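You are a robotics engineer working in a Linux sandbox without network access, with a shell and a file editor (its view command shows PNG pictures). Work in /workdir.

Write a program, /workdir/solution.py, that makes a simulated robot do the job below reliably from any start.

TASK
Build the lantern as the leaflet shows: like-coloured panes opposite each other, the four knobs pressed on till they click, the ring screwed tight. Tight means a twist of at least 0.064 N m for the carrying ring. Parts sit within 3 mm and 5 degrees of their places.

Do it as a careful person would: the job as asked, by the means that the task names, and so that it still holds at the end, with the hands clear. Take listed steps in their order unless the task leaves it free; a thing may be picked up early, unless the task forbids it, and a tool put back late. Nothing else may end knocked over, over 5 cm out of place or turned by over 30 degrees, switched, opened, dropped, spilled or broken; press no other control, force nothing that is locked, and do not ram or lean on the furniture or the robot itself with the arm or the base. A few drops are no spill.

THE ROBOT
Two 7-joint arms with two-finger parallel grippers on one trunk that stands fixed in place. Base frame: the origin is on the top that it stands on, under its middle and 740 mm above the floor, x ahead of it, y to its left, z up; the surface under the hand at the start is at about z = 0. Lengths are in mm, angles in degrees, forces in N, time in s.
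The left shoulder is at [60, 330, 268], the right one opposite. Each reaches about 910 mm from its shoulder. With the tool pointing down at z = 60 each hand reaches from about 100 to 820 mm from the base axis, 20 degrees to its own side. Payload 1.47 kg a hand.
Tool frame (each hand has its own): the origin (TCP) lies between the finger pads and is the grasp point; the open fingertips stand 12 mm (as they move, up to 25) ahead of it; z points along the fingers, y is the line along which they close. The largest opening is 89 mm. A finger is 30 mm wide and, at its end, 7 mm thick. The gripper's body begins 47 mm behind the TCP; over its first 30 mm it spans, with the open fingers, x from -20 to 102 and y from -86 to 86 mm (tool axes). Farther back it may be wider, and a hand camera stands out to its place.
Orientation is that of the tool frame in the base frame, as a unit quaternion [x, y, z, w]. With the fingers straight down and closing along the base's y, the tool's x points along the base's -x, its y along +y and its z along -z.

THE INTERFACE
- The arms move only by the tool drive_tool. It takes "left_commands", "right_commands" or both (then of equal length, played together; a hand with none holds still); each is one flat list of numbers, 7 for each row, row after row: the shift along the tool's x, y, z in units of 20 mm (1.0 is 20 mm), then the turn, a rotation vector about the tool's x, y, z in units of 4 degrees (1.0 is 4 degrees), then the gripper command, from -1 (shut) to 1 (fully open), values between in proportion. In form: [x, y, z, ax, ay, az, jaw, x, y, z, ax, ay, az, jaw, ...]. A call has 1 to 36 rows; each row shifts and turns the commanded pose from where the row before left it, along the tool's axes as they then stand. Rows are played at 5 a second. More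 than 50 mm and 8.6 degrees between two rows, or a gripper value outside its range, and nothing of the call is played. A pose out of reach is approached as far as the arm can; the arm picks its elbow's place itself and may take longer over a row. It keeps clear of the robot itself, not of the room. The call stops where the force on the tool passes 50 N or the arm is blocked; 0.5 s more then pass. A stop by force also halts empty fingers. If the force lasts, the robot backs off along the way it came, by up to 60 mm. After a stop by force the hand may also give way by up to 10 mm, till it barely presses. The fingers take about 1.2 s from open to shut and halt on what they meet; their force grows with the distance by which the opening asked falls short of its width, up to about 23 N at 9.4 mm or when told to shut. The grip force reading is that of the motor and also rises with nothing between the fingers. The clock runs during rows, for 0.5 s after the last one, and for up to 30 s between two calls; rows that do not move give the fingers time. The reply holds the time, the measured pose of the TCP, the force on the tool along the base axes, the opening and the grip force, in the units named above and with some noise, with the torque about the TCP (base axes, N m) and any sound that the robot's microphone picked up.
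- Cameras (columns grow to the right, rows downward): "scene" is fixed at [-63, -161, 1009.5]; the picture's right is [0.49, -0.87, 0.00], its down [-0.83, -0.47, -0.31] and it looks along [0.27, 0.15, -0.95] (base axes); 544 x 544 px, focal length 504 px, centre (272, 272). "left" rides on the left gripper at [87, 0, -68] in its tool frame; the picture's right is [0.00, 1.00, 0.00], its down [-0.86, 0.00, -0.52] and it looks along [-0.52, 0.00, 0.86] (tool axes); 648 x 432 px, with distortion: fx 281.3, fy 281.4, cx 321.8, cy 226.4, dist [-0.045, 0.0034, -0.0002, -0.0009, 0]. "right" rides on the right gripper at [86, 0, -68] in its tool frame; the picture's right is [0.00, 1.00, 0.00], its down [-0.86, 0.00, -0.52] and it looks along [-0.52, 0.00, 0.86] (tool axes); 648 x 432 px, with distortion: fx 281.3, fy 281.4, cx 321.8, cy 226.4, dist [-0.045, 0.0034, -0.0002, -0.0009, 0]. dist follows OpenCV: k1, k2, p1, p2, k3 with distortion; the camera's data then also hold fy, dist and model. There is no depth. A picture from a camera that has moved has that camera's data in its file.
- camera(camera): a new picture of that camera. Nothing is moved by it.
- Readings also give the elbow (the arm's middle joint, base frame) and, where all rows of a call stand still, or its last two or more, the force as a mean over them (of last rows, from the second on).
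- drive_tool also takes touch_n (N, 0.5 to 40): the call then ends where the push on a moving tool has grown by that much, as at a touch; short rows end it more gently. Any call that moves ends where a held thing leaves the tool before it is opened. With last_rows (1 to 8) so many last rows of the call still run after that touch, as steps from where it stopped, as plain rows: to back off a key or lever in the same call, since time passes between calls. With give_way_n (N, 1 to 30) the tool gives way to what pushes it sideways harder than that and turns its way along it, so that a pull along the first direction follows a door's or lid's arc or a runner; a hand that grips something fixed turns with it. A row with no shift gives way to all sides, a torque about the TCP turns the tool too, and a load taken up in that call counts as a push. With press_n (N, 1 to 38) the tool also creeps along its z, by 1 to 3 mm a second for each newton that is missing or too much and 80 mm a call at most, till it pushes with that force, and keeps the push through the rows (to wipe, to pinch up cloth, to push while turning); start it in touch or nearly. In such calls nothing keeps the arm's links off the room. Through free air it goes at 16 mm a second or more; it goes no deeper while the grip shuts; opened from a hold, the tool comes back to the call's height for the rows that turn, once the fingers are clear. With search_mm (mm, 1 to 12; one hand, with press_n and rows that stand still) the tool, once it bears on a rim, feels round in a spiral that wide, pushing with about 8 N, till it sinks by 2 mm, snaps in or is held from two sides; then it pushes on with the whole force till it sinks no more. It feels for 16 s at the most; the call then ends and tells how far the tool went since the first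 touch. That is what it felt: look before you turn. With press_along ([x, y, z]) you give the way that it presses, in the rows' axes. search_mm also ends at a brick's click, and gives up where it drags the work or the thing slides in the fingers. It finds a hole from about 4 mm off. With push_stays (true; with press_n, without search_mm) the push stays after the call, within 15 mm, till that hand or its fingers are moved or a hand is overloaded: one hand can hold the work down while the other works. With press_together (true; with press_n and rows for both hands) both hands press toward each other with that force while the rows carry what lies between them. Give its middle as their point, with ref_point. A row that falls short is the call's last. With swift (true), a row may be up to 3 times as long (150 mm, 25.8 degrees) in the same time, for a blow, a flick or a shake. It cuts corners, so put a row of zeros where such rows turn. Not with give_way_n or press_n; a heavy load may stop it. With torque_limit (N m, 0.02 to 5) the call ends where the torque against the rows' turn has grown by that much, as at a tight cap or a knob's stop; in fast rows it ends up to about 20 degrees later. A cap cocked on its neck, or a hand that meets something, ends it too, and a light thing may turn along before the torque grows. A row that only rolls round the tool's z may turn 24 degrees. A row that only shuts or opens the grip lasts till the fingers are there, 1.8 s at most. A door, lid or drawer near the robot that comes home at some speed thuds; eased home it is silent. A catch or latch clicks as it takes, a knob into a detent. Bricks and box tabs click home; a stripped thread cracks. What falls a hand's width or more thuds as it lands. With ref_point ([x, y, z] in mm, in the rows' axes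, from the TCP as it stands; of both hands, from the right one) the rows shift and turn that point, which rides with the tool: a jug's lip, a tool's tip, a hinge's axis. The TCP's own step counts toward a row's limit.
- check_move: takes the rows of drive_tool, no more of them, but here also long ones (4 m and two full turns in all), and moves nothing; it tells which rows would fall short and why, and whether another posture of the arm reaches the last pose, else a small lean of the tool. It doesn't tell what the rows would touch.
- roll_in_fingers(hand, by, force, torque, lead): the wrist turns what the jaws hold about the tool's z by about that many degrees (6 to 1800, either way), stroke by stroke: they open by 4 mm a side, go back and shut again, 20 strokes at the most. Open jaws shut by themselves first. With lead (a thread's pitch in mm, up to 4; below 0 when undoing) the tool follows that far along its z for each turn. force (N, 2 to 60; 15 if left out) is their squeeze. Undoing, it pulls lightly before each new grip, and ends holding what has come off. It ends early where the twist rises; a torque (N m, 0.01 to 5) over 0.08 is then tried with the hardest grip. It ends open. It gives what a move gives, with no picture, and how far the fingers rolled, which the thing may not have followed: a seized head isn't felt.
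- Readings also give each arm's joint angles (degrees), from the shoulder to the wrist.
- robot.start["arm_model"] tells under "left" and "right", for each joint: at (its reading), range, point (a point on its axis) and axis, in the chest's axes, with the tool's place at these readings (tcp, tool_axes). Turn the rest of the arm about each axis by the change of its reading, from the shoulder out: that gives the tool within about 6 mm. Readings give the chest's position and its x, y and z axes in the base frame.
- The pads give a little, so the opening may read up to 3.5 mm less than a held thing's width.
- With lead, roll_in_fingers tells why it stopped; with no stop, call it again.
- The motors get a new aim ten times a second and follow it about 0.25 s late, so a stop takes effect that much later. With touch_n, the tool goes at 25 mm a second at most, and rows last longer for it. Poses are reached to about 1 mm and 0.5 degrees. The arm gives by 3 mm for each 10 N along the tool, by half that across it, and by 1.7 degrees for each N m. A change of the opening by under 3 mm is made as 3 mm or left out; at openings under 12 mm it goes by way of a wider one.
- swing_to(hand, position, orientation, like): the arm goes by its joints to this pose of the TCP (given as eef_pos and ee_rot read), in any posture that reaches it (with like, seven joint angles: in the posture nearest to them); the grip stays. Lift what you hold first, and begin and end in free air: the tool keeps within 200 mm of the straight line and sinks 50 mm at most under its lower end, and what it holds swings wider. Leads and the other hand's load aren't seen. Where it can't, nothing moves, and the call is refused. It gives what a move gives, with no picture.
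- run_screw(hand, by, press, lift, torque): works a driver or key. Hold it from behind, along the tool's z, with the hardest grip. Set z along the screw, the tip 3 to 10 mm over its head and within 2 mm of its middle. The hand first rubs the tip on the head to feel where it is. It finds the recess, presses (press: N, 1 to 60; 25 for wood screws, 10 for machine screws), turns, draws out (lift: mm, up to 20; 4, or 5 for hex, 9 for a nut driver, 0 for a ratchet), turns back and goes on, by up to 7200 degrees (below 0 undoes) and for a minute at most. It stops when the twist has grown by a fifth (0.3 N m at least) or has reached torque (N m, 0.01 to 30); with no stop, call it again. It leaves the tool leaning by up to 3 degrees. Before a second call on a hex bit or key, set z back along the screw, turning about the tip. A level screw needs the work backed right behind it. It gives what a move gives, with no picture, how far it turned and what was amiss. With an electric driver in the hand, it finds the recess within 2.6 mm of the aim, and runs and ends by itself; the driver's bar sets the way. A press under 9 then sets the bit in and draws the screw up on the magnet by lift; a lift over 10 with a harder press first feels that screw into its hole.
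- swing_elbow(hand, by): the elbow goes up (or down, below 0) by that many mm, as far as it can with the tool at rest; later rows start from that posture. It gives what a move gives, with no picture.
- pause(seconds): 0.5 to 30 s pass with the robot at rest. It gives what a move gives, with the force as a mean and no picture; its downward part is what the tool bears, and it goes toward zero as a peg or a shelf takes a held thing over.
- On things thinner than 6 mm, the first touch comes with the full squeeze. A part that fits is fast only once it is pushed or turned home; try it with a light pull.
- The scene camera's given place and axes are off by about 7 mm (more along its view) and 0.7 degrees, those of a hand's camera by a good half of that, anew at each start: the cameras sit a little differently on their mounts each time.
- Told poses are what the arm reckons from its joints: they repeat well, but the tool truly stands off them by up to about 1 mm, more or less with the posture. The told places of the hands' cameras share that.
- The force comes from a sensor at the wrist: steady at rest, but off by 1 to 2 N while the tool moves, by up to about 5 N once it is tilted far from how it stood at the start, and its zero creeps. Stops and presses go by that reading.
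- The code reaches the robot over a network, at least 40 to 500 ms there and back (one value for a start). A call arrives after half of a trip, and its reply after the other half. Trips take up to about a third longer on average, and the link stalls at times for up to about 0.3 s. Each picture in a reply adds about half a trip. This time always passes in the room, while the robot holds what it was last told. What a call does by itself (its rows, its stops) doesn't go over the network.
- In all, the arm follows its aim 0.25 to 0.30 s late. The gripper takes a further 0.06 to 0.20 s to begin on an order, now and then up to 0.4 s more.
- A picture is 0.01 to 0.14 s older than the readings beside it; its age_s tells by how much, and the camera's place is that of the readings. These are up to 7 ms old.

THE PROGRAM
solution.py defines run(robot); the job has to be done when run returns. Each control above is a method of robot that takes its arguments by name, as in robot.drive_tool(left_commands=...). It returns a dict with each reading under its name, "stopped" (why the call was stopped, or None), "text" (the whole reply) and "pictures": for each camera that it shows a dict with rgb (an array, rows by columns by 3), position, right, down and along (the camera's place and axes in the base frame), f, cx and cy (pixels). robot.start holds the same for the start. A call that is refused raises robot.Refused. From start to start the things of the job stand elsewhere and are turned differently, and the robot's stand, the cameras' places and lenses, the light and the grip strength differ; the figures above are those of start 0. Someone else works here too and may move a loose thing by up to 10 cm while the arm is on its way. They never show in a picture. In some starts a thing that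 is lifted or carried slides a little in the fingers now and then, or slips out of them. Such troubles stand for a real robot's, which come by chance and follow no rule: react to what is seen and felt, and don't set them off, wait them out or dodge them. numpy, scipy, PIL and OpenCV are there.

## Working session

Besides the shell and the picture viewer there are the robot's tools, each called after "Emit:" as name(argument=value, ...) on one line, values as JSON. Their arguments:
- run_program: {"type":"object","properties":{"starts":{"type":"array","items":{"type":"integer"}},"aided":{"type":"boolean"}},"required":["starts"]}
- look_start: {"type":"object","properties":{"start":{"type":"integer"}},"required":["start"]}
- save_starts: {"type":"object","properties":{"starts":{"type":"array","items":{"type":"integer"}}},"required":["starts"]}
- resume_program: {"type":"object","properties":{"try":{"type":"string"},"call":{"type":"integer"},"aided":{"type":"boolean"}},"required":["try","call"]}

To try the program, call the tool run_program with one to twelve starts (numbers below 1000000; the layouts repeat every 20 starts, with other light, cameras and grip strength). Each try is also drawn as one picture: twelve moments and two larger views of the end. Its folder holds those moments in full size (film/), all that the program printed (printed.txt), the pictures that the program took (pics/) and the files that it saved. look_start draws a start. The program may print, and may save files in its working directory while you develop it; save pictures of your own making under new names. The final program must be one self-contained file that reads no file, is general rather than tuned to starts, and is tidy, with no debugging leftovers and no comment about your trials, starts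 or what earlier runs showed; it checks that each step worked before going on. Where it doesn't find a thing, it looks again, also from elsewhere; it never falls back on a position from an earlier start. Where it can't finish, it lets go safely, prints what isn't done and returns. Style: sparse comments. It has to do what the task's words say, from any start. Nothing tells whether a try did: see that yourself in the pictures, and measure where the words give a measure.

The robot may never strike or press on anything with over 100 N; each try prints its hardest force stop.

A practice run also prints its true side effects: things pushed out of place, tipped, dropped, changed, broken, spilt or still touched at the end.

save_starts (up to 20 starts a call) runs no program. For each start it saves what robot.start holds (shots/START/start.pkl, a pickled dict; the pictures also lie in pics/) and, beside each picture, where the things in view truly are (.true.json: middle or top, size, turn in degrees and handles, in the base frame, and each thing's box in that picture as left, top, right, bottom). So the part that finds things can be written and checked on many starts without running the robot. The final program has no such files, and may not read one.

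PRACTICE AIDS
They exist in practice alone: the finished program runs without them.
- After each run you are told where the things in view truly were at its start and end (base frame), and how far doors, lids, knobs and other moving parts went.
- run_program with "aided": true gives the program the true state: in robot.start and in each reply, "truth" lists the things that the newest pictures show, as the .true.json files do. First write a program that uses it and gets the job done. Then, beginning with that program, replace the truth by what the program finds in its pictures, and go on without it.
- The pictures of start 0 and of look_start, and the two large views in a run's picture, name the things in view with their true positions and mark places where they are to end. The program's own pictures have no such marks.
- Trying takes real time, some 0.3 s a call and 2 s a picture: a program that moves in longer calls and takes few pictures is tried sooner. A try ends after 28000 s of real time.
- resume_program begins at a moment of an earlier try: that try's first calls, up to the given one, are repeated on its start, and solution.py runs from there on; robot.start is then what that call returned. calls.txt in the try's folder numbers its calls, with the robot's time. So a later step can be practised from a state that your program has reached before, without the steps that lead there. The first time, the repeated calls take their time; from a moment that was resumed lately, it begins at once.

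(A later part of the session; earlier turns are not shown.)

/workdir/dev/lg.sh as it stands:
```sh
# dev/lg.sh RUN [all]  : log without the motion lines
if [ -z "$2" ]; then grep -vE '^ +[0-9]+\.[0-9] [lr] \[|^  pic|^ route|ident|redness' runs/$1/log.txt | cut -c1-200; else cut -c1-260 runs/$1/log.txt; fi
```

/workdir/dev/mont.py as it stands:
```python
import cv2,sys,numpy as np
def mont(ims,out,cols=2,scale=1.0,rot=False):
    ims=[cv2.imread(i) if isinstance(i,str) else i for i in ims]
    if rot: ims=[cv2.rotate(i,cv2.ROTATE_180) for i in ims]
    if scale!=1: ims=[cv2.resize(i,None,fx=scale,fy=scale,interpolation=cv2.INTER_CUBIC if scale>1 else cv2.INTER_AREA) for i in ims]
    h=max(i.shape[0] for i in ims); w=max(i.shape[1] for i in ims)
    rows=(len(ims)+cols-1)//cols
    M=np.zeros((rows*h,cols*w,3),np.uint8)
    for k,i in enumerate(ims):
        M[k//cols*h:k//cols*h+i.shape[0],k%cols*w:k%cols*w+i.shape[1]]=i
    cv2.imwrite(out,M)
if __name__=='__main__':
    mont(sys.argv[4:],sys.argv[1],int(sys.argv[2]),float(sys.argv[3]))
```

```bash
cd /workdir; cat src/p8*.py
```

```text
# ---------------------------------------------------------------- the job

# Seats in the plinth's frame.
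BURNER_SEAT = shift(z=PLINTH_HEIGHT)
POST_SEATS = [shift(43 * i, 43 * j, 22) for i, j in CORNERS]
PANE_SEATS = [turn(z=yaw) @ shift(0, 43, PLINTH_HEIGHT) for yaw in (90, 270, 0, 180)]
ROOF_SEAT = shift(z=132.5)
KNOB_SEATS = [shift(43 * i, 43 * j, 138) for i, j in ((-1, 1), (-1, -1), (1, -1), (1, 1))]
RING_SEAT = shift(z=193)

EDGES = {PLINTH: PLINTH_EDGES, POST: POST_EDGES, PANE: PANE_EDGES, ROOF: ROOF_EDGES}
TOP_EDGES = {PLINTH: PLINTH_EDGES, POST: POST_TOP_EDGES, PANE: PANE_TOP_EDGES, ROOF: ROOF_EDGES}
# How far a part may be off in the fingers: the reach of the search and the spread of the fit.
PLAY = {POST: ((0, 0, 18), (0.1, 0.1, 5, 0.02, 0.02, 0.1)), PANE: ((4, 0, 16), (2, 0.3, 3, 0.5, 2, 0.5)),
        ROOF: ((3, 0, 8), (1.5, 0.5, 3, 1, 2, 3))}
RELEASE = {PLINTH: 58, BURNER: 58, POST: 32, PANE: 22, ROOF: 44, KNOB: 28, RING: 48}
TIGHT = 0.085


class Job(Crew):
    """Finds the parts and builds the lantern from them."""

    def __init__(self, robot):
        super().__init__(robot)
        self.plinth = self.site = None

    # ---- finding things

    def survey(self):
        scene = self.scene
        for hand in self.hands:
            views = [hand.look('fingers')]
            hand.grip(35)
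            matched = calibrate_on_fingers(hand.lens, views + [hand.look('fingers')])
            log('fingers', matched, hand.lens.fix)  #D
        views = self.sweep()
        scene.parts = []
        scene.tray, scene.leaflet = find_tray(views), find_leaflet(views)
        scene.stock_racks()
        pose = scene.find_plinth(views)
        if pose is None:
            raise Failed('the plinth is not seen')
        self.plinth = Part(PLINTH, pose)
        scene.parts.append(self.plinth)
        for hand in sorted(self.hands, key=lambda hand: hand.parked):
            views += self.calibrate(hand)
        scene.parts = [self.plinth]
        scene.tray = find_tray([view.place() for view in views])
        scene.stock_racks()
        scene.tell_colours(views)
        scene.take_stock(views)
        log('tray', ps(scene.tray), 'leaflet', scene.leaflet is not None and ps(scene.leaflet))  #D

    def calibrate(self, hand):
        before = hand.lens.fix
        for _ in range(3):
            views = self.views_of(moved(self.plinth.pose, UP * PLINTH_HEIGHT), 3, 190, [hand])
            pose = self.scene.find_plinth(views)
            if pose is not None:
                self.plinth.pose = pose
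                pose, matched = calibrate_on_plinth(hand.lens, views, pose)
                log('calibrated', hand.name, matched, hand.lens.fix, ps(pose))  #D
                if matched > 0.5:
                    self.plinth.pose = pose
                    return views
            hand.lens.fix = before
        raise Failed(f'the {hand.name} camera does not show the plinth well')

    def recover(self, kind):
        """Looks for lost parts of a kind: around where they were, then everywhere."""
        scene = self.scene
        for place in [part.middle for part in scene.of(kind, 'lost')[:1] if part.pose is not None] + [None]:
            if scene.of(kind, 'lost'):
                views = self.sweep() if place is None else self.views_of(np.r_[place[:2], 20], 2, 290)
                if kind is PLINTH:
                    pose = scene.find_plinth(views)
                    if pose is not None:
                        self.plinth.pose, self.plinth.state = pose, 'loose'
                else:
                    scene.take_stock(views)
        if scene.of(kind, 'lost'):
            raise Failed(f'a {kind.name} is not found')

    def inspect(self, part):
        """Finds from two close pictures how a small part lies."""
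        place = part.middle
        views = self.views_of(place, 2)
        patches = [Patch(view, part.kind, place, self.scene.evidence(view, [part])[part.kind.material]) for view in views]
        found = self.scene.identify(patches, place)
        if found is None:
            part.state = 'lost'
            raise Failed(f'the {part.kind.name} is no longer where it was')
        part.pose, part.leaning, part.inspected = found.pose, found.leaning, True
        tlog(views[-1], part)  #D

    def sight(self, view, part, pose):
        """Where a picture shows a part that is expected at a pose; None if it is not there."""
        if part.kind in SMALL:
            patch = Patch(view, part.kind, moved(pose, part.kind.middle), self.scene.evidence(view, [part])[part.kind.material], 8)
            pose = refine([patch], pose, False).pose
            log('  sight', part.kind.name, ps(pose), 'fill %.2f con %.2f' % (patch.fill(pose), patch.contrast(pose)))  #D
            return pose if patch.fill(pose) > 0.65 and patch.contrast(pose) > 0.8 else None
        boxes = self.scene.things([part] if part.kind in (POST, PANE) else [])
        reach, spread = ((0, 4, 0), (0.1, 2, 0.1)) if part.kind is PANE else ((5, 5, 0), (2.5, 2.5, 0.9))
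        pose, matched = seek_pose(view, EDGES[part.kind], pose, reach, [*spread, 0.1, 0.1, 1], boxes)
        log('  sight', part.kind.name, ps(pose), 'matched %.2f' % matched)  #D
        return pose if matched > 0.35 else None

    def sight_load(self, hand, view):
        """Finds how the load sits in the fingers."""
        kind, pose = hand.part.kind, view.tool @ hand.held
        if kind in SMALL:
            mirrored = view.maps['dark'].clip(0) * (view.maps['felt'] < 0) * 1.3 - 1
            values = np.maximum(view.maps[kind.material], mirrored) * ~view.hidden(view.fingers(), 0)
            patch, pivot = Patch(view, kind, moved(pose, kind.middle), values), shift(z=20)

            def posed(step):
                return view.tool @ pivot @ nudged(np.eye(4), [step[0], step[3], step[1], 0, 3 * step[2], 0]) @ inverse(pivot) @ hand.held

            pose = fit_outline([patch], posed, 4, np.array([0.15, 1.5, 0.8, 6])).pose
            quality, seen = patch.fill(pose), patch.fill(pose) > 0.4
        else:
            pose, quality = seek_pose(view, EDGES[kind], pose, *PLAY[kind], Part(kind, pose).boxes() if kind is ROOF else ())
            seen = quality > 0.3
        log('  load', kind.name, (inverse(view.tool) @ pose - hand.held)[:3, 3], rotation_between(hand.held, inverse(view.tool) @ pose), 'q %.2f' % quality)  #D
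        if seen:
            hand.held = inverse(view.tool) @ pose
        return seen

    def sight_lantern(self, hand, view):
        """Corrects the place of the lantern from the topmost parts that a picture shows of it."""
        built = self.scene.of(ROOF, 'fitted') or [self.plinth] + self.scene.of(POST, 'fitted')
        frame = self.plinth.pose
        edges = np.vstack([placed(inverse(frame) @ part.pose, TOP_EDGES[part.kind]) for part in built])
        load = Part(hand.part.kind, view.tool @ hand.held).boxes() if hand.part else []
        pose, matched = seek_pose(view, edges, frame, (5, 5, 0), [2.5, 2.5, 0.9, 0.1, 0.1, 1], self.scene.things() + load)
        log('  lantern', (pose - frame)[:3, 3], '%.1f matched %.2f' % (rotation_between(frame, pose)[2], matched))  #D
        if matched < 0.3:
            raise Failed('the lantern is not seen where it stood')
        pose = flat(*pose[:2, 3], FELT, heading(pose[:3, 0]))
        for part in [self.plinth] + [part for part in self.scene.parts if part.state == 'fitted' and part is not self.plinth]:
            part.pose = pose @ inverse(frame) @ part.pose

    # ---- picking up and laying down

    def grab(self, part, routes):
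        """Shuts a hand on a part, where it is seen just before."""
        route = self.approach(routes)
        hand, grasp = route.hand, route.grasp
        view = hand.look('grab_' + part.kind.name)
        pose = self.sight(view, part, grasp.tool @ grasp.held)
        if pose is None:
            part.state = 'lost'
            raise Failed(f'the {part.kind.name} is no longer where it was')
        tlog(view, Part(part.kind, pose))  #D
        part.pose, goal = pose, pose @ inverse(grasp.held)
        goal[2, 3] = route.goal[2, 3]
        near = shift(*(goal - route.goal)[:3, 3]) @ route.near
        near[:3, :3] = goal[:3, :3]
        if room_along(along(goal, near, 12), cloud_of(grasp.opening), self.scene.obstacles([part])) < 0.2:
            raise Failed(f'the {part.kind.name} needs another grasp')
        self.move(hand, near)
        hand.way_out.insert(0, near)
        self.move(hand, between(near, goal, 0.35), step=15)
        hand.go(goal, step=4, touch_n=5)
        if apart(hand.pose, goal) > 3:
            part.inspected = False
            raise Failed(f'the fingers meet something on the way to the {part.kind.name}')
        if hand.stopped:
            hand.go(between(hand.aim, near, 0.02))
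        hand.grip(0)
        hand.drive(hand.still(1))
        if not -5 < hand.opening - grasp.width < 3:
            hand.grip(grasp.opening)
            part.inspected = False
            raise Failed(f'the fingers missed the {part.kind.name}')
        hand.part, hand.held, part.state = part, inverse(hand.aim) @ goal @ grasp.held, 'held'
        hand.held[1, 3] = grasp.held[1, 3]
        return hand

    def pick(self, part, routes):
        hand = self.grab(part, routes)
        self.move(hand, between(hand.aim, hand.way_out[0], 0.4), step=5)
        self.move(hand, hand.way_out.pop(0), step=15, wait=1)
        view = hand.look('held_' + part.kind.name)
        seen = self.sight_load(hand, view)
        tlog(view, Part(part.kind, view.tool @ hand.held, state='held'))  #D
        if not seen:
            raise Failed(f'the {part.kind.name} is not seen in the fingers')
        return hand

    def lay_down(self, hand, takers):
        part = hand.part
        opening = hand.opening + 14
        later = self.scene.with_lantern(self.site)
        route = self.approach(easiest(rest_routes(self.scene, later, takers, hand, opening), 3))
        hand.way_out.insert(0, route.near)
        self.move(hand, raised(route.goal, 12), step=15)
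        hand.go(raised(route.goal, -2), step=2, touch_n=3)
        self.let_go(hand, opening, 'loose')
        part.inspected = part.leaning = False

    def put_aside(self, part, takers):
        """Moves a small part to a free place; False if no hand can take it."""
        if not any(pick_routes(self.scene, self.hands, part, any_grasps(part))):
            return False
        if not part.inspected:
            self.inspect(part)
        self.lay_down(self.pick(part, easiest(pick_routes(self.scene, self.hands, part, any_grasps(part)), 4)), takers)
        return True

    def in_the_way(self, part, site):
        return clearance(moved(part.pose, part.kind.points), np.full(len(part.kind.points), 8), Part(LANTERN, site).boxes()) < 0

    def tidy(self):
        """Moves the small parts that lie on the site, or that could not be taken once the lantern stands."""
        for part in [part for kind in SMALL for part in self.scene.of(kind, 'loose')]:
            later = self.scene.with_lantern(self.site)
            grasps = chain(fitting_grasps(part), any_grasps(part))
            if self.in_the_way(part, self.site) or part.kind is not BURNER and not any(pick_routes(later, self.hands, part, grasps, 1.2)):
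                log('TIDY', part.kind.name, part.middle)  #D
                self.put_aside(part, self.hands)

    def fetch(self, parts, seat):
        """Picks up one of the parts so that it can be fitted to the seat."""
        scene, kind = self.scene, parts[0].kind

        def fits(hand, grasp):
            key = hand, tuple(np.round(grasp.held[:3].ravel() * 3))
            if key not in known:
                known[key] = any(seat_routes(scene, hand, kind, grasp.held, RELEASE[kind], seat))
            return known[key]

        def routes(part):
            return (route for route in pick_routes(scene, self.hands, part, fitting_grasps(part)) if fits(route.hand, route.grasp))

        for _ in range(len(parts) + 3):
            known = {}
            options = [(route.cost - 3 * part.inspected, index) for index, part in enumerate(parts) for route in islice(routes(part), 3)]
            if options:
                part = parts[min(options)[1]]
                if part.inspected or kind not in SMALL:
                    return self.pick(part, easiest(routes(part), 8))
                self.inspect(part)
                continue
            model = Part(kind, kind.pose((0, 0, 0), 0, kind.lying[0]))
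            takers = [hand for hand in self.hands if kind in SMALL and fits(hand, next(fitting_grasps(model)))]
            if not takers or not any(self.put_aside(part, takers[:1]) for part in parts):
                break
        raise Failed(f'no {kind.name} can be taken')

    # ---- the steps

    def choose_site(self):
        """A place on the tray for the lantern, square to it and as far from the small parts as can be."""
        scene = self.scene
        small = [part for kind in SMALL for part in scene.of(kind, 'loose')]
        stuck = [part for part in small if not any(pick_routes(scene, self.hands, part, any_grasps(part)))]
        local = inverse(scene.tray) @ self.plinth.pose
        yaw = 90 * round(heading(local[:3, 0]) / 90)

        def cost(site):
            gaps = [(block(site, 64, 0, 99).distance(part.middle) - part.kind.half.max(), part in stuck) for part in small]
            return (abs(site[0, 3] - 300) / 25 + abs(site[1, 3]) / 120 + apart(site, self.plinth.pose) / 150
                    + sum((1 + 9 * hard) * (3 * (gap < 10) + 2 * ramp(gap, 70, 10)) for gap, hard in gaps))

        sites = [scene.tray @ flat(x, y, FELT, yaw) for x in span(-40, 40, 10) for y in span(-60, 70, 10)]
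        return min((site for site in sites if block(site, 64, 0, 99).distance(moved(scene.tray, (*PEGS[0], 20))) > 10), key=cost)

    def carry_ways(self, tool, held):
        """Low ways on which the plinth can be carried to its site."""
        end = self.site @ inverse(held)
        end = min((self.site @ turn(z=yaw) @ inverse(held) for yaw in range(0, 360, 90)),
                  key=lambda pose: length(rotation_between(tool, pose)))
        for height in (12, 26, 48, 80):
            first = raised(tool, FELT + height - moved(tool @ held, PLINTH.points)[:, 2].min())
            last = raised(end, height)
            turned, shifted = shift(*(first - last)[:3, 3]) @ last, shift(*(last - first)[:3, 3]) @ first
            for way in ([first, last], [first, shifted, last], [first, turned, last]):
                poses = [pose for a, b in zip(way, way[1:]) for pose in along(a, b, 10)]
                if room_along(poses, cloud_of(42, PLINTH, held), self.scene.obstacles([self.plinth]), 3) >= 3:
                    yield way + [end]

    def set_plinth(self):
        scene, plinth = self.scene, self.plinth
        if plinth.state == 'lost':
            self.recover(PLINTH)
        self.site = self.choose_site()
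        log('SITE', ps(self.site), 'plinth', ps(plinth.pose))  #D
        self.tidy()
        if any(self.in_the_way(part, self.site) for kind in SMALL for part in scene.of(kind, 'loose')):
            raise Failed('the site is not free')

        def carries(route):
            way = next(self.carry_ways(route.goal, route.grasp.held), None)
            poses = way and [pose for a, b in zip([route.top] + way, way) for pose in along(a, b, 60)]
            return way and follow(route.hand, route.joints, poses, scene.in_arms_way(route.hand)) is not None

        hand = self.grab(plinth, filter(carries, easiest(pick_routes(scene, self.hands, plinth, upright_grasps(plinth)), 8)))
        way = next((way for way in self.carry_ways(hand.aim, hand.held) if hand.can_go(*way)), None)
        if way is None:
            self.let_go(hand, RELEASE[PLINTH], 'loose')
            raise Failed('the plinth cannot be carried to its site')
        for pose in way[:-1]:
            hand.way_out = [raised(pose, 50), raised(pose, 150)]
            self.move(hand, pose, step=4 if pose is way[0] else 10, twist=3)
        hand.go(raised(way[-1], -10), step=2.5, touch_n=9)
        self.let_go(hand, RELEASE[PLINTH], 'loose')
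        pose = self.sight(hand.look('plinth_down'), plinth, way[-1] @ hand.held)
        if pose is None:
            plinth.state = 'lost'
            raise Failed('the plinth is not on its site')
        self.site = plinth.pose = flat(*pose[:2, 3], FELT, heading(pose[:3, 0]))
        plinth.state = 'fitted'

    def mount(self, kind, seat, red=False):
        """Fetches a part and fits it to its seat on the lantern."""
        scene = self.scene
        hand = next((hand for hand in self.hands if hand.part), None)
        if hand is None:
            if not scene.of(kind, 'loose', 'racked'):
                self.recover(kind)
            parts = [part for part in scene.of(kind, 'loose', 'racked') if part.red == red]
            hand = self.fetch(parts, self.plinth.pose @ seat)
        part = hand.part
        route = self.approach(easiest(seat_routes(scene, hand, kind, hand.held, RELEASE[kind], self.plinth.pose @ seat), 12))
        seat = inverse(self.plinth.pose) @ route.goal @ hand.held
        view = hand.look('over_' + kind.name)
        if kind not in (KNOB, RING) and not self.sight_load(hand, view):
            raise Failed(f'the {kind.name} is not seen in the fingers')
        tlog(view, Part(kind, view.tool @ hand.held, state='held'))  #D
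        self.sight_lantern(hand, view)
        goal = self.plinth.pose @ seat @ inverse(hand.held)
        near = raised(goal, ENTRY[kind][1])
        self.move(hand, near)
        hand.way_out.insert(0, near)
        self.lower(hand, goal, ENTRY[kind][0])
        self.let_go(hand, RELEASE[kind], 'fitted')
        part.pose = self.plinth.pose @ seat
        view = hand.look('done_' + kind.name)
        tlog(view, part)  #D
        if kind in TOP_EDGES:
            pose, matched = seek_pose(view, TOP_EDGES[kind], part.pose, (3, 3, 0), [1.5, 1.5, 0.9, 0.1, 0.1, 1], scene.things())
            log('  verify', (pose - part.pose)[:3, 3], '%.2f' % matched)  #D
        if kind is KNOB:
            self.click(hand, part)

    def click(self, hand, knob):
        """Presses a knob home with the side of the shut fingers."""
        hand.grip(0)
        contact = moved(hand.aim, (-15, 0, fingertip(0) - 12))
        goal = shift(*(moved(knob.pose, UP * 26) - contact)) @ hand.aim
        hand.way_out.insert(0, raised(goal, 12))
        self.move(hand, raised(goal, 12))
        hand.go(raised(goal, -4), step=2, touch_n=4)
        log('  tip at %.1f' % (hand.pose[2, 3] - goal[2, 3]))  #D
        if not hand.stopped:
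            raise Failed('the knob is not on its pin')
        for force in (25, 32, 38):
            hand.heard = ''
            self.press(hand, force)
            if hand.heard:
                knob.pose = raised(knob.pose, -2)
                return
        raise Failed('the knob does not click')

    def screw_ring(self):
        ring, = self.scene.of(RING)

        def turns(route):
            poses = [route.top @ turn(z=angle) for angle in range(0, 200, 24)]
            return follow(route.hand, route.joints, poses, []) is not None

        route = self.approach(filter(turns, easiest(pick_routes(self.scene, self.hands, ring, upright_grasps(ring)))))
        hand = route.hand
        hand.open(46)
        view = hand.look('ring')
        self.sight_lantern(hand, view)
        tlog(view, ring)  #D
        goal = shift(*(ring.pose - route.goal @ route.grasp.held)[:3, 3]) @ route.goal
        hand.way_out.insert(0, raised(goal, 50))
        self.move(hand, raised(goal, 50))
        self.move(hand, goal, step=5, touch_n=4)
        for stroke in range(12):
            hand.grip(0)
            hand.drive(hand.still(2))
            for part in range(3):
                hand.go(hand.aim @ shift(z=0.14) @ turn(z=60), twist=10, torque_limit=TIGHT)
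                if hand.stopped:
                    break
            stopped = hand.stopped
            hand.drive(hand.still(3))
            hand.grip(46)
            tlog(hand.look('stroke'), ring)  #D
            if stopped:
                return
            hand.go(hand.aim @ turn(z=-90), twist=22)
            hand.go(hand.aim @ turn(z=-90), twist=22)

    def attempt(self, step, *arguments, tries=5):
        for left in range(tries, 0, -1):
            log('STEP', step.__name__, *[a.name if isinstance(a, Kind) else a[:3, 3] if isinstance(a, np.ndarray) else a for a in arguments])  #D
            try:
                return step(*arguments)
            except Failed as error:
                log('FAILED', error)  #D
                if left == 1:
                    raise
                for hand in self.hands:
                    self.leave(hand)

    def build(self):
        self.attempt(self.survey, tries=2)
        self.attempt(self.set_plinth)
        self.attempt(self.tidy)
        self.attempt(self.mount, BURNER, BURNER_SEAT)
        for seat in POST_SEATS:
            self.attempt(self.mount, POST, seat)
        self.attempt(self.tidy)
        for index, seat in enumerate(PANE_SEATS):
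            self.attempt(self.mount, PANE, seat, index < 2)
        self.attempt(self.tidy)
        self.attempt(self.mount, ROOF, ROOF_SEAT)
        for seat in KNOB_SEATS:
            self.attempt(self.mount, KNOB, seat)
        self.attempt(self.mount, RING, RING_SEAT, tries=1)
        self.attempt(self.screw_ring, tries=1)


def run(robot):
    job = Job(robot)
    try:
        job.build()
    except Failed as error:
        print('Not finished:', error)
```

```bash
cd /workdir; cat dev/lib.py; ls dev
```

```text
import pickle,glob,sys,time,re,os
sys.path.insert(0,'/workdir/dev')
from mont import mont
for _f in sorted(glob.glob('/workdir/src/p*.py')): exec(compile(open(_f).read(),_f,'exec'))
VERB=[0]
def tlog(*a): pass
def log(*a):
    if VERB[0]: print(*a)
np.set_printoptions(suppress=True,linewidth=170,precision=2)
def LV(n,lenses):
    r=pickle.load(open(n if n.endswith('.pkl') else '/workdir/runs/'+n+'.pkl','rb'));h,c=list(r['pictures'].items())[0]
    st=r['state'];v=View(c,lenses.setdefault(h,Lens()),np.array(st[h+'_eef_pos']),st[h+'_opening']);v.truth=r.get('truth');v.hand=h;v.state=st;v.name=n;return v
def draw(v,X,s=2,box=None,col=(255,0,255),m=12,size=None):
    uv=v.project(np.asarray(X)[:,:3]);im=v.rgb[:,:,::-1]
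    if box is None: box=(0,0,im.shape[1],im.shape[0])
    if box=='auto':
        lo=np.clip(uv.min(0)-m,0,[640,424]).astype(int);hi=np.maximum((uv.max(0)+m).astype(int),lo+8);box=(*lo,*hi)
    im=np.ascontiguousarray(im[box[1]:box[3],box[0]:box[2]])
    if size: s=size/max(im.shape[:2])
    im=cv2.resize(im,None,fx=s,fy=s,interpolation=cv2.INTER_CUBIC)
    for u in ((uv-box[:2]+.5)*s-.5).clip(-99,3000): cv2.circle(im,(int(u[0]*16),int(u[1]*16)),12,col,-1,cv2.LINE_AA,4)
    return im
def cut(v,o,a,b,ar,br,s=10,step=5,gamma=.8):
    i=np.arange(ar[0],ar[1],1/s);j=np.arange(br[1],br[0],-1/s)
    X=np.array(o,float)+i[None,:,None]*np.array(a,float)+j[:,None,None]*np.array(b,float)
    uv=v.project(X).astype(np.float32)
    im=cv2.remap(v.rgb[:,:,::-1].copy(),uv[...,0],uv[...,1],cv2.INTER_CUBIC)
    im=(255*(im/255.)**gamma).astype(np.uint8);ov=im.copy()
    for x in range(-(-ar[0]//step)*step,ar[1],step):
        X=int((x-ar[0])*s);cv2.line(ov,(X,0),(X,im.shape[0]),(255,255,0),1);cv2.putText(im,str(x),(X+2,12),0,.38,(0,255,255),1)
    for y in range(-(-br[0]//step)*step,br[1],step):
        Y=int((br[1]-y)*s);cv2.line(ov,(0,Y),(im.shape[1],Y),(255,255,0),1);cv2.putText(im,str(y),(2,Y-2),0,.38,(0,255,255),1)
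    return cv2.addWeighted(im,.75,ov,.25,0)
def TT(v,k): return [t for t in v.truth if k in t['name']]
def tpose(t): return flat(*t['centre'][:2],t['foot_top_z'][0],t['yaw'])
def ps(p): return '(%.1f %.1f %.1f | yaw %.1f tilt %.1f dir %.0f)'%(*p[:3,3],heading(p[:3,0]),tilt(p),heading(p[:3,2]))
def RV(run,n):
    f=glob.glob('/workdir/runs/%s/%03d_*.pkl'%(run,n))[0];r=pickle.load(open(f,'rb'));h,c=list(r['pictures'].items())[0];st=r['state']
    L=Lens();L.fix=r['fix'];L.offsets=[r['offset']]*9;L.felt=r.get('felt',L.felt);v=View(c,L,np.array(st[h+'_eef_pos']),st[h+'_opening']);v.truth=r.get('truth');v.hand=h;v.state=st;v.name=f;v.held=r.get('held');v.scene=r.get('scene');return v
KINDS={k.name:k for k in (KNOB,RING,BURNER,POST,PANE,ROOF,PLINTH)}
def SC(v):
    S=Scene([(60,330),(60,-330)]);S.tray=v.scene['tray'];S.leaflet=v.scene['leaflet']
    for k,p,s,l,r in v.scene['parts']: S.parts.append(Part(KINDS[k],p,state=s));S.parts[-1].leaning=l;S.parts[-1].red=r
    return S
ba.py
base0.py
c0.pkl
c12.py
cal5.pkl
cal5b.pkl
dbg.py
e1.py
e2.py
e3.py
e4.py
e5.py
e6.py
e7.py
e8.py
found.pkl
kin0.py
lg.sh
lib.py
mk.sh
mont.py
rep.py
surv.pkl
surv.py
t1.py
t10.py
t11.py
t12.py
t13.py
t14.py
t15.py
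t16.py
t17.py
t18.py
t19.py
t2.py
t20.py
t21.py
t22.py
t23.py
t24.py
t25.py
t26.py
t27.py
t28.py
t29.py
t3.py
t30.py
t31.py
t32.py
t33.py
t4.py
t5.py
t6.py
t7.py
t8.py
t9.py
vis0.py
wrap0.py
zoom.py
```

```bash
cd /workdir; for s in 42 45; do echo "=== $s"; bash dev/lg.sh 014_start$s | tail -60; done
```

```text
=== 42
STEP mount post [-43. -43.  22.]
  sight post (346.6 369.8 15.9 | yaw -89.1 tilt 0.0 dir -164) matched 0.80
  loose post at [346.6 369.8  77.9] tilt 0 dir -164 TRUE d [-0.4  0.8 -0.1] tilt 0 yaw -89.0
  load post [-0.   0.1 -1.2] [ 0. -0. -0.] q 0.63
  held post at [346.1 369.3 143.7] tilt 0 dir 35 TRUE d [ 0.1 -0.7  1.7] tilt 0 yaw -89.0
  load post [-0.  0. -0.] [ 0. -0. -0.] q 0.60
  held post at [293.4  75.4 143.5] tilt 0 dir -14 TRUE d [-0.6  0.4  1.5] tilt 0 yaw -179.0
  lantern [-1.   0.2  1. ] -0.1 matched 0.60
  short by 16.9
  short by 17.4
  short by 17.4
  short by 17.4
  short by 17.5
FAILED the post does not go into its seat
STEP mount post [-43. -43.  22.]
  load post [ 0.  -0.1 -0.4] [-0. -0.  0.] q 0.60
  held post at [292.4  75.3 143.9] tilt 0 dir -8 TRUE d [ 0.4 -0.7  1.9] tilt 1 yaw -179.0
  lantern [ 0.2 -0.1  1.1] -0.1 matched 0.58
  short by 16.3
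  short by 17.9
  short by 17.9
  short by 17.8
  short by 17.8
FAILED the post does not go into its seat
STEP mount post [-43. -43.  22.]
  load post [-0.  -0.   2.3] [ 0. -0.  0.] q 0.61
  held post at [292.6  75.  141.4] tilt 0 dir -135 TRUE d [-0.4 -0.   1.4] tilt 0 yaw -179.0
  lantern [-0.1  0.1  0.9] -0.0 matched 0.62
  short by 1.7
  fitted post at [292.6  75.   96. ] tilt 0 dir -116 TRUE d [-0.4  0.  -0. ] tilt 0 yaw -179.0
  verify [ 1.5 -0.  -0.1] 0.83
STEP mount post [-43.  43.  22.]
  sight post (347.2 320.0 15.9 | yaw -89.6 tilt 0.0 dir 15) matched 0.90
  loose post at [347.2 320.   77.9] tilt 0 dir 15 TRUE d [ 0.2  1.  -0.1] tilt 0 yaw -89.0
  load post [-0.  -0.1 -0.1] [-0. -0.  0.] q 0.57
  held post at [347.  320.1 142.7] tilt 0 dir -178 TRUE d [0.  0.1 0.7] tilt 0 yaw -89.0
  load post [-0.  -0.  -0.1] [-0. -0. -0.] q 0.56
  held post at [206.4  75.1 144.3] tilt 0 dir 9 TRUE d [0.4 0.1 1.3] tilt 0 yaw -179.0
  lantern [-0.3 -0.1  1.2] 0.0 matched 0.65
  short by 16.8
  short by 17.0
  short by 0.8
  fitted post at [206.3  74.3  96. ] tilt 0 dir -91 TRUE d [-1.7  0.3 -0. ] tilt 0 yaw -179.0
  verify [ 2.5  0.1 -0. ] 0.60
STEP tidy
STEP mount pane [-43.   0.  38.] True
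  sight pane (322.5 -112.0 16.3 | yaw -179.4 tilt 0.0 dir -167) matched 0.26
FAILED the pane is no longer where it was
STEP mount pane [-43.   0.  38.] True
  sight pane (323.1 -161.7 16.3 | yaw -178.9 tilt 0.0 dir -31) matched 0.38
  loose pane at [ 323.2 -161.7   62.8] tilt 0 dir -31 TRUE d [ 0.2  2.3 -0.2] tilt 3 yaw 1.0
  load pane [ 1.  -0.2 -0.6] [0.1 0.4 0.1] q 0.80
  held pane at [ 321.8 -162.5  118.3] tilt 0 dir -180 TRUE d [-1.2 -0.5  1.3] tilt 0 yaw 1.0
  load pane [-0.5  0.1  1.7] [ 0.  -0.1 -0.3] q 0.76
  held pane at [251.   75.1 216.2] tilt 0 dir 33 TRUE d [-0.   0.1  0.2] tilt 1 yaw 0.0
  lantern [ 0.9 -0.1  1. ] 0.2 matched 0.71
  short by 0.1
  fitted pane at [250.3  74.5  96.5] tilt 0 dir -173 TRUE d [ 0.3 -0.5 -0.5] tilt 0 yaw 1.0
  verify [-0.6  0.1  0. ] 0.90
STEP mount pane [43. -0. 38.] True
=== 45
STEP survey
fingers 0.96875 [-3.1 -2.8  4.1 -0.3 -0.1 -0. ]
fingers 0.9453125 [ 3.3 -0.4  0.3  0.1  0.  -0.1]
plinth 0.64492136 0.8223270440251572 (238.3 -8.3 13.1 | yaw 1.4 tilt 0.1 dir -63)
plinth 0.84143734 0.9150943396226415 (238.5 -7.9 12.6 | yaw 1.3 tilt 0.3 dir -63)
calibrated right 0.9057971014492754 [ 3.6 -0.8  0.2 -0.1 -0.1 -0.3] (238.6 -7.9 13.0 | yaw 1.4 tilt 0.3 dir -67)
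plinth 0.85423166 0.9213836477987422 (238.7 -7.8 12.1 | yaw 1.6 tilt 0.1 dir 24)
calibrated left 0.8913043478260869 [-3.1 -2.6  3.9 -0.2 -0.1  0.1] (238.7 -7.8 11.9 | yaw 1.6 tilt 0.1 dir 9)
  loose burner at [421.  190.3  18.5] tilt 76 dir 6 TRUE d [ 0.   0.3 -0.5] tilt 76 yaw -82.0
  loose knob at [184.  -98.6  20. ] tilt 87 dir 15 TRUE d [0.  0.4 0. ] tilt 87 yaw 117.0
  loose knob at [ 249.5 -140.3   22.5] tilt 134 dir -130 TRUE d [0.5 0.7 2.5] tilt 87 yaw 119.0
  loose knob at [ 267.2 -355.8   20. ] tilt 87 dir -31 TRUE d [ 0.2 -0.8  0. ] tilt 87 yaw -136.0
  loose ring at [283.3 118.5  18.3] tilt 99 dir 43 TRUE d [1.3 0.5 0.3] tilt 99 yaw 133.0
tray (278.4 -7.5 0.0 | yaw 1.5 tilt 0.0 dir 76) leaflet (456.7 29.9 0.0 | yaw 1.5 tilt 0.0 dir -92)
STEP set_plinth
SITE (298.2 3.1 12.0 | yaw 1.5 tilt 0.0 dir 76) plinth (238.7 -7.8 11.9 | yaw 1.6 tilt 0.1 dir 9)
  sight plinth (239.0 -7.7 11.8 | yaw 1.6 tilt 0.1 dir 9) matched 0.88
  loose plinth at [239.   -7.7  33.3] tilt 0 dir 9 TRUE d [ 1.   0.3 -0.7] tilt 0 yaw -89.0
  sight plinth (298.9 1.8 12.1 | yaw 1.5 tilt 0.0 dir 104) matched 0.89
STEP tidy
STEP mount burner [ 0.  0. 38.]
  loose burner at [421.6 190.6  18.5] tilt 76 dir 6 TRUE d [ 0.6  0.6 -0.5] tilt 76 yaw -82.0
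  sight burner (406.2 188.6 14.6 | yaw 96.6 tilt 76.0 dir 7) fill 0.99 con 1.35
  loose burner at [421.7 190.3  18.5] tilt 76 dir 7 TRUE d [ 0.7  0.3 -0.5] tilt 76 yaw -82.0
FAILED the left hand was stopped (stopped in row 3 (left hand): the held thing left the tool; the commanded pose is now the measured one)
STEP mount burner [ 0.  0. 38.]
FAILED no hand can get there
STEP mount burner [ 0.  0. 38.]
FAILED no hand can get there
STEP mount burner [ 0.  0. 38.]
FAILED no hand can get there
STEP mount burner [ 0.  0. 38.]
FAILED no hand can get there
```

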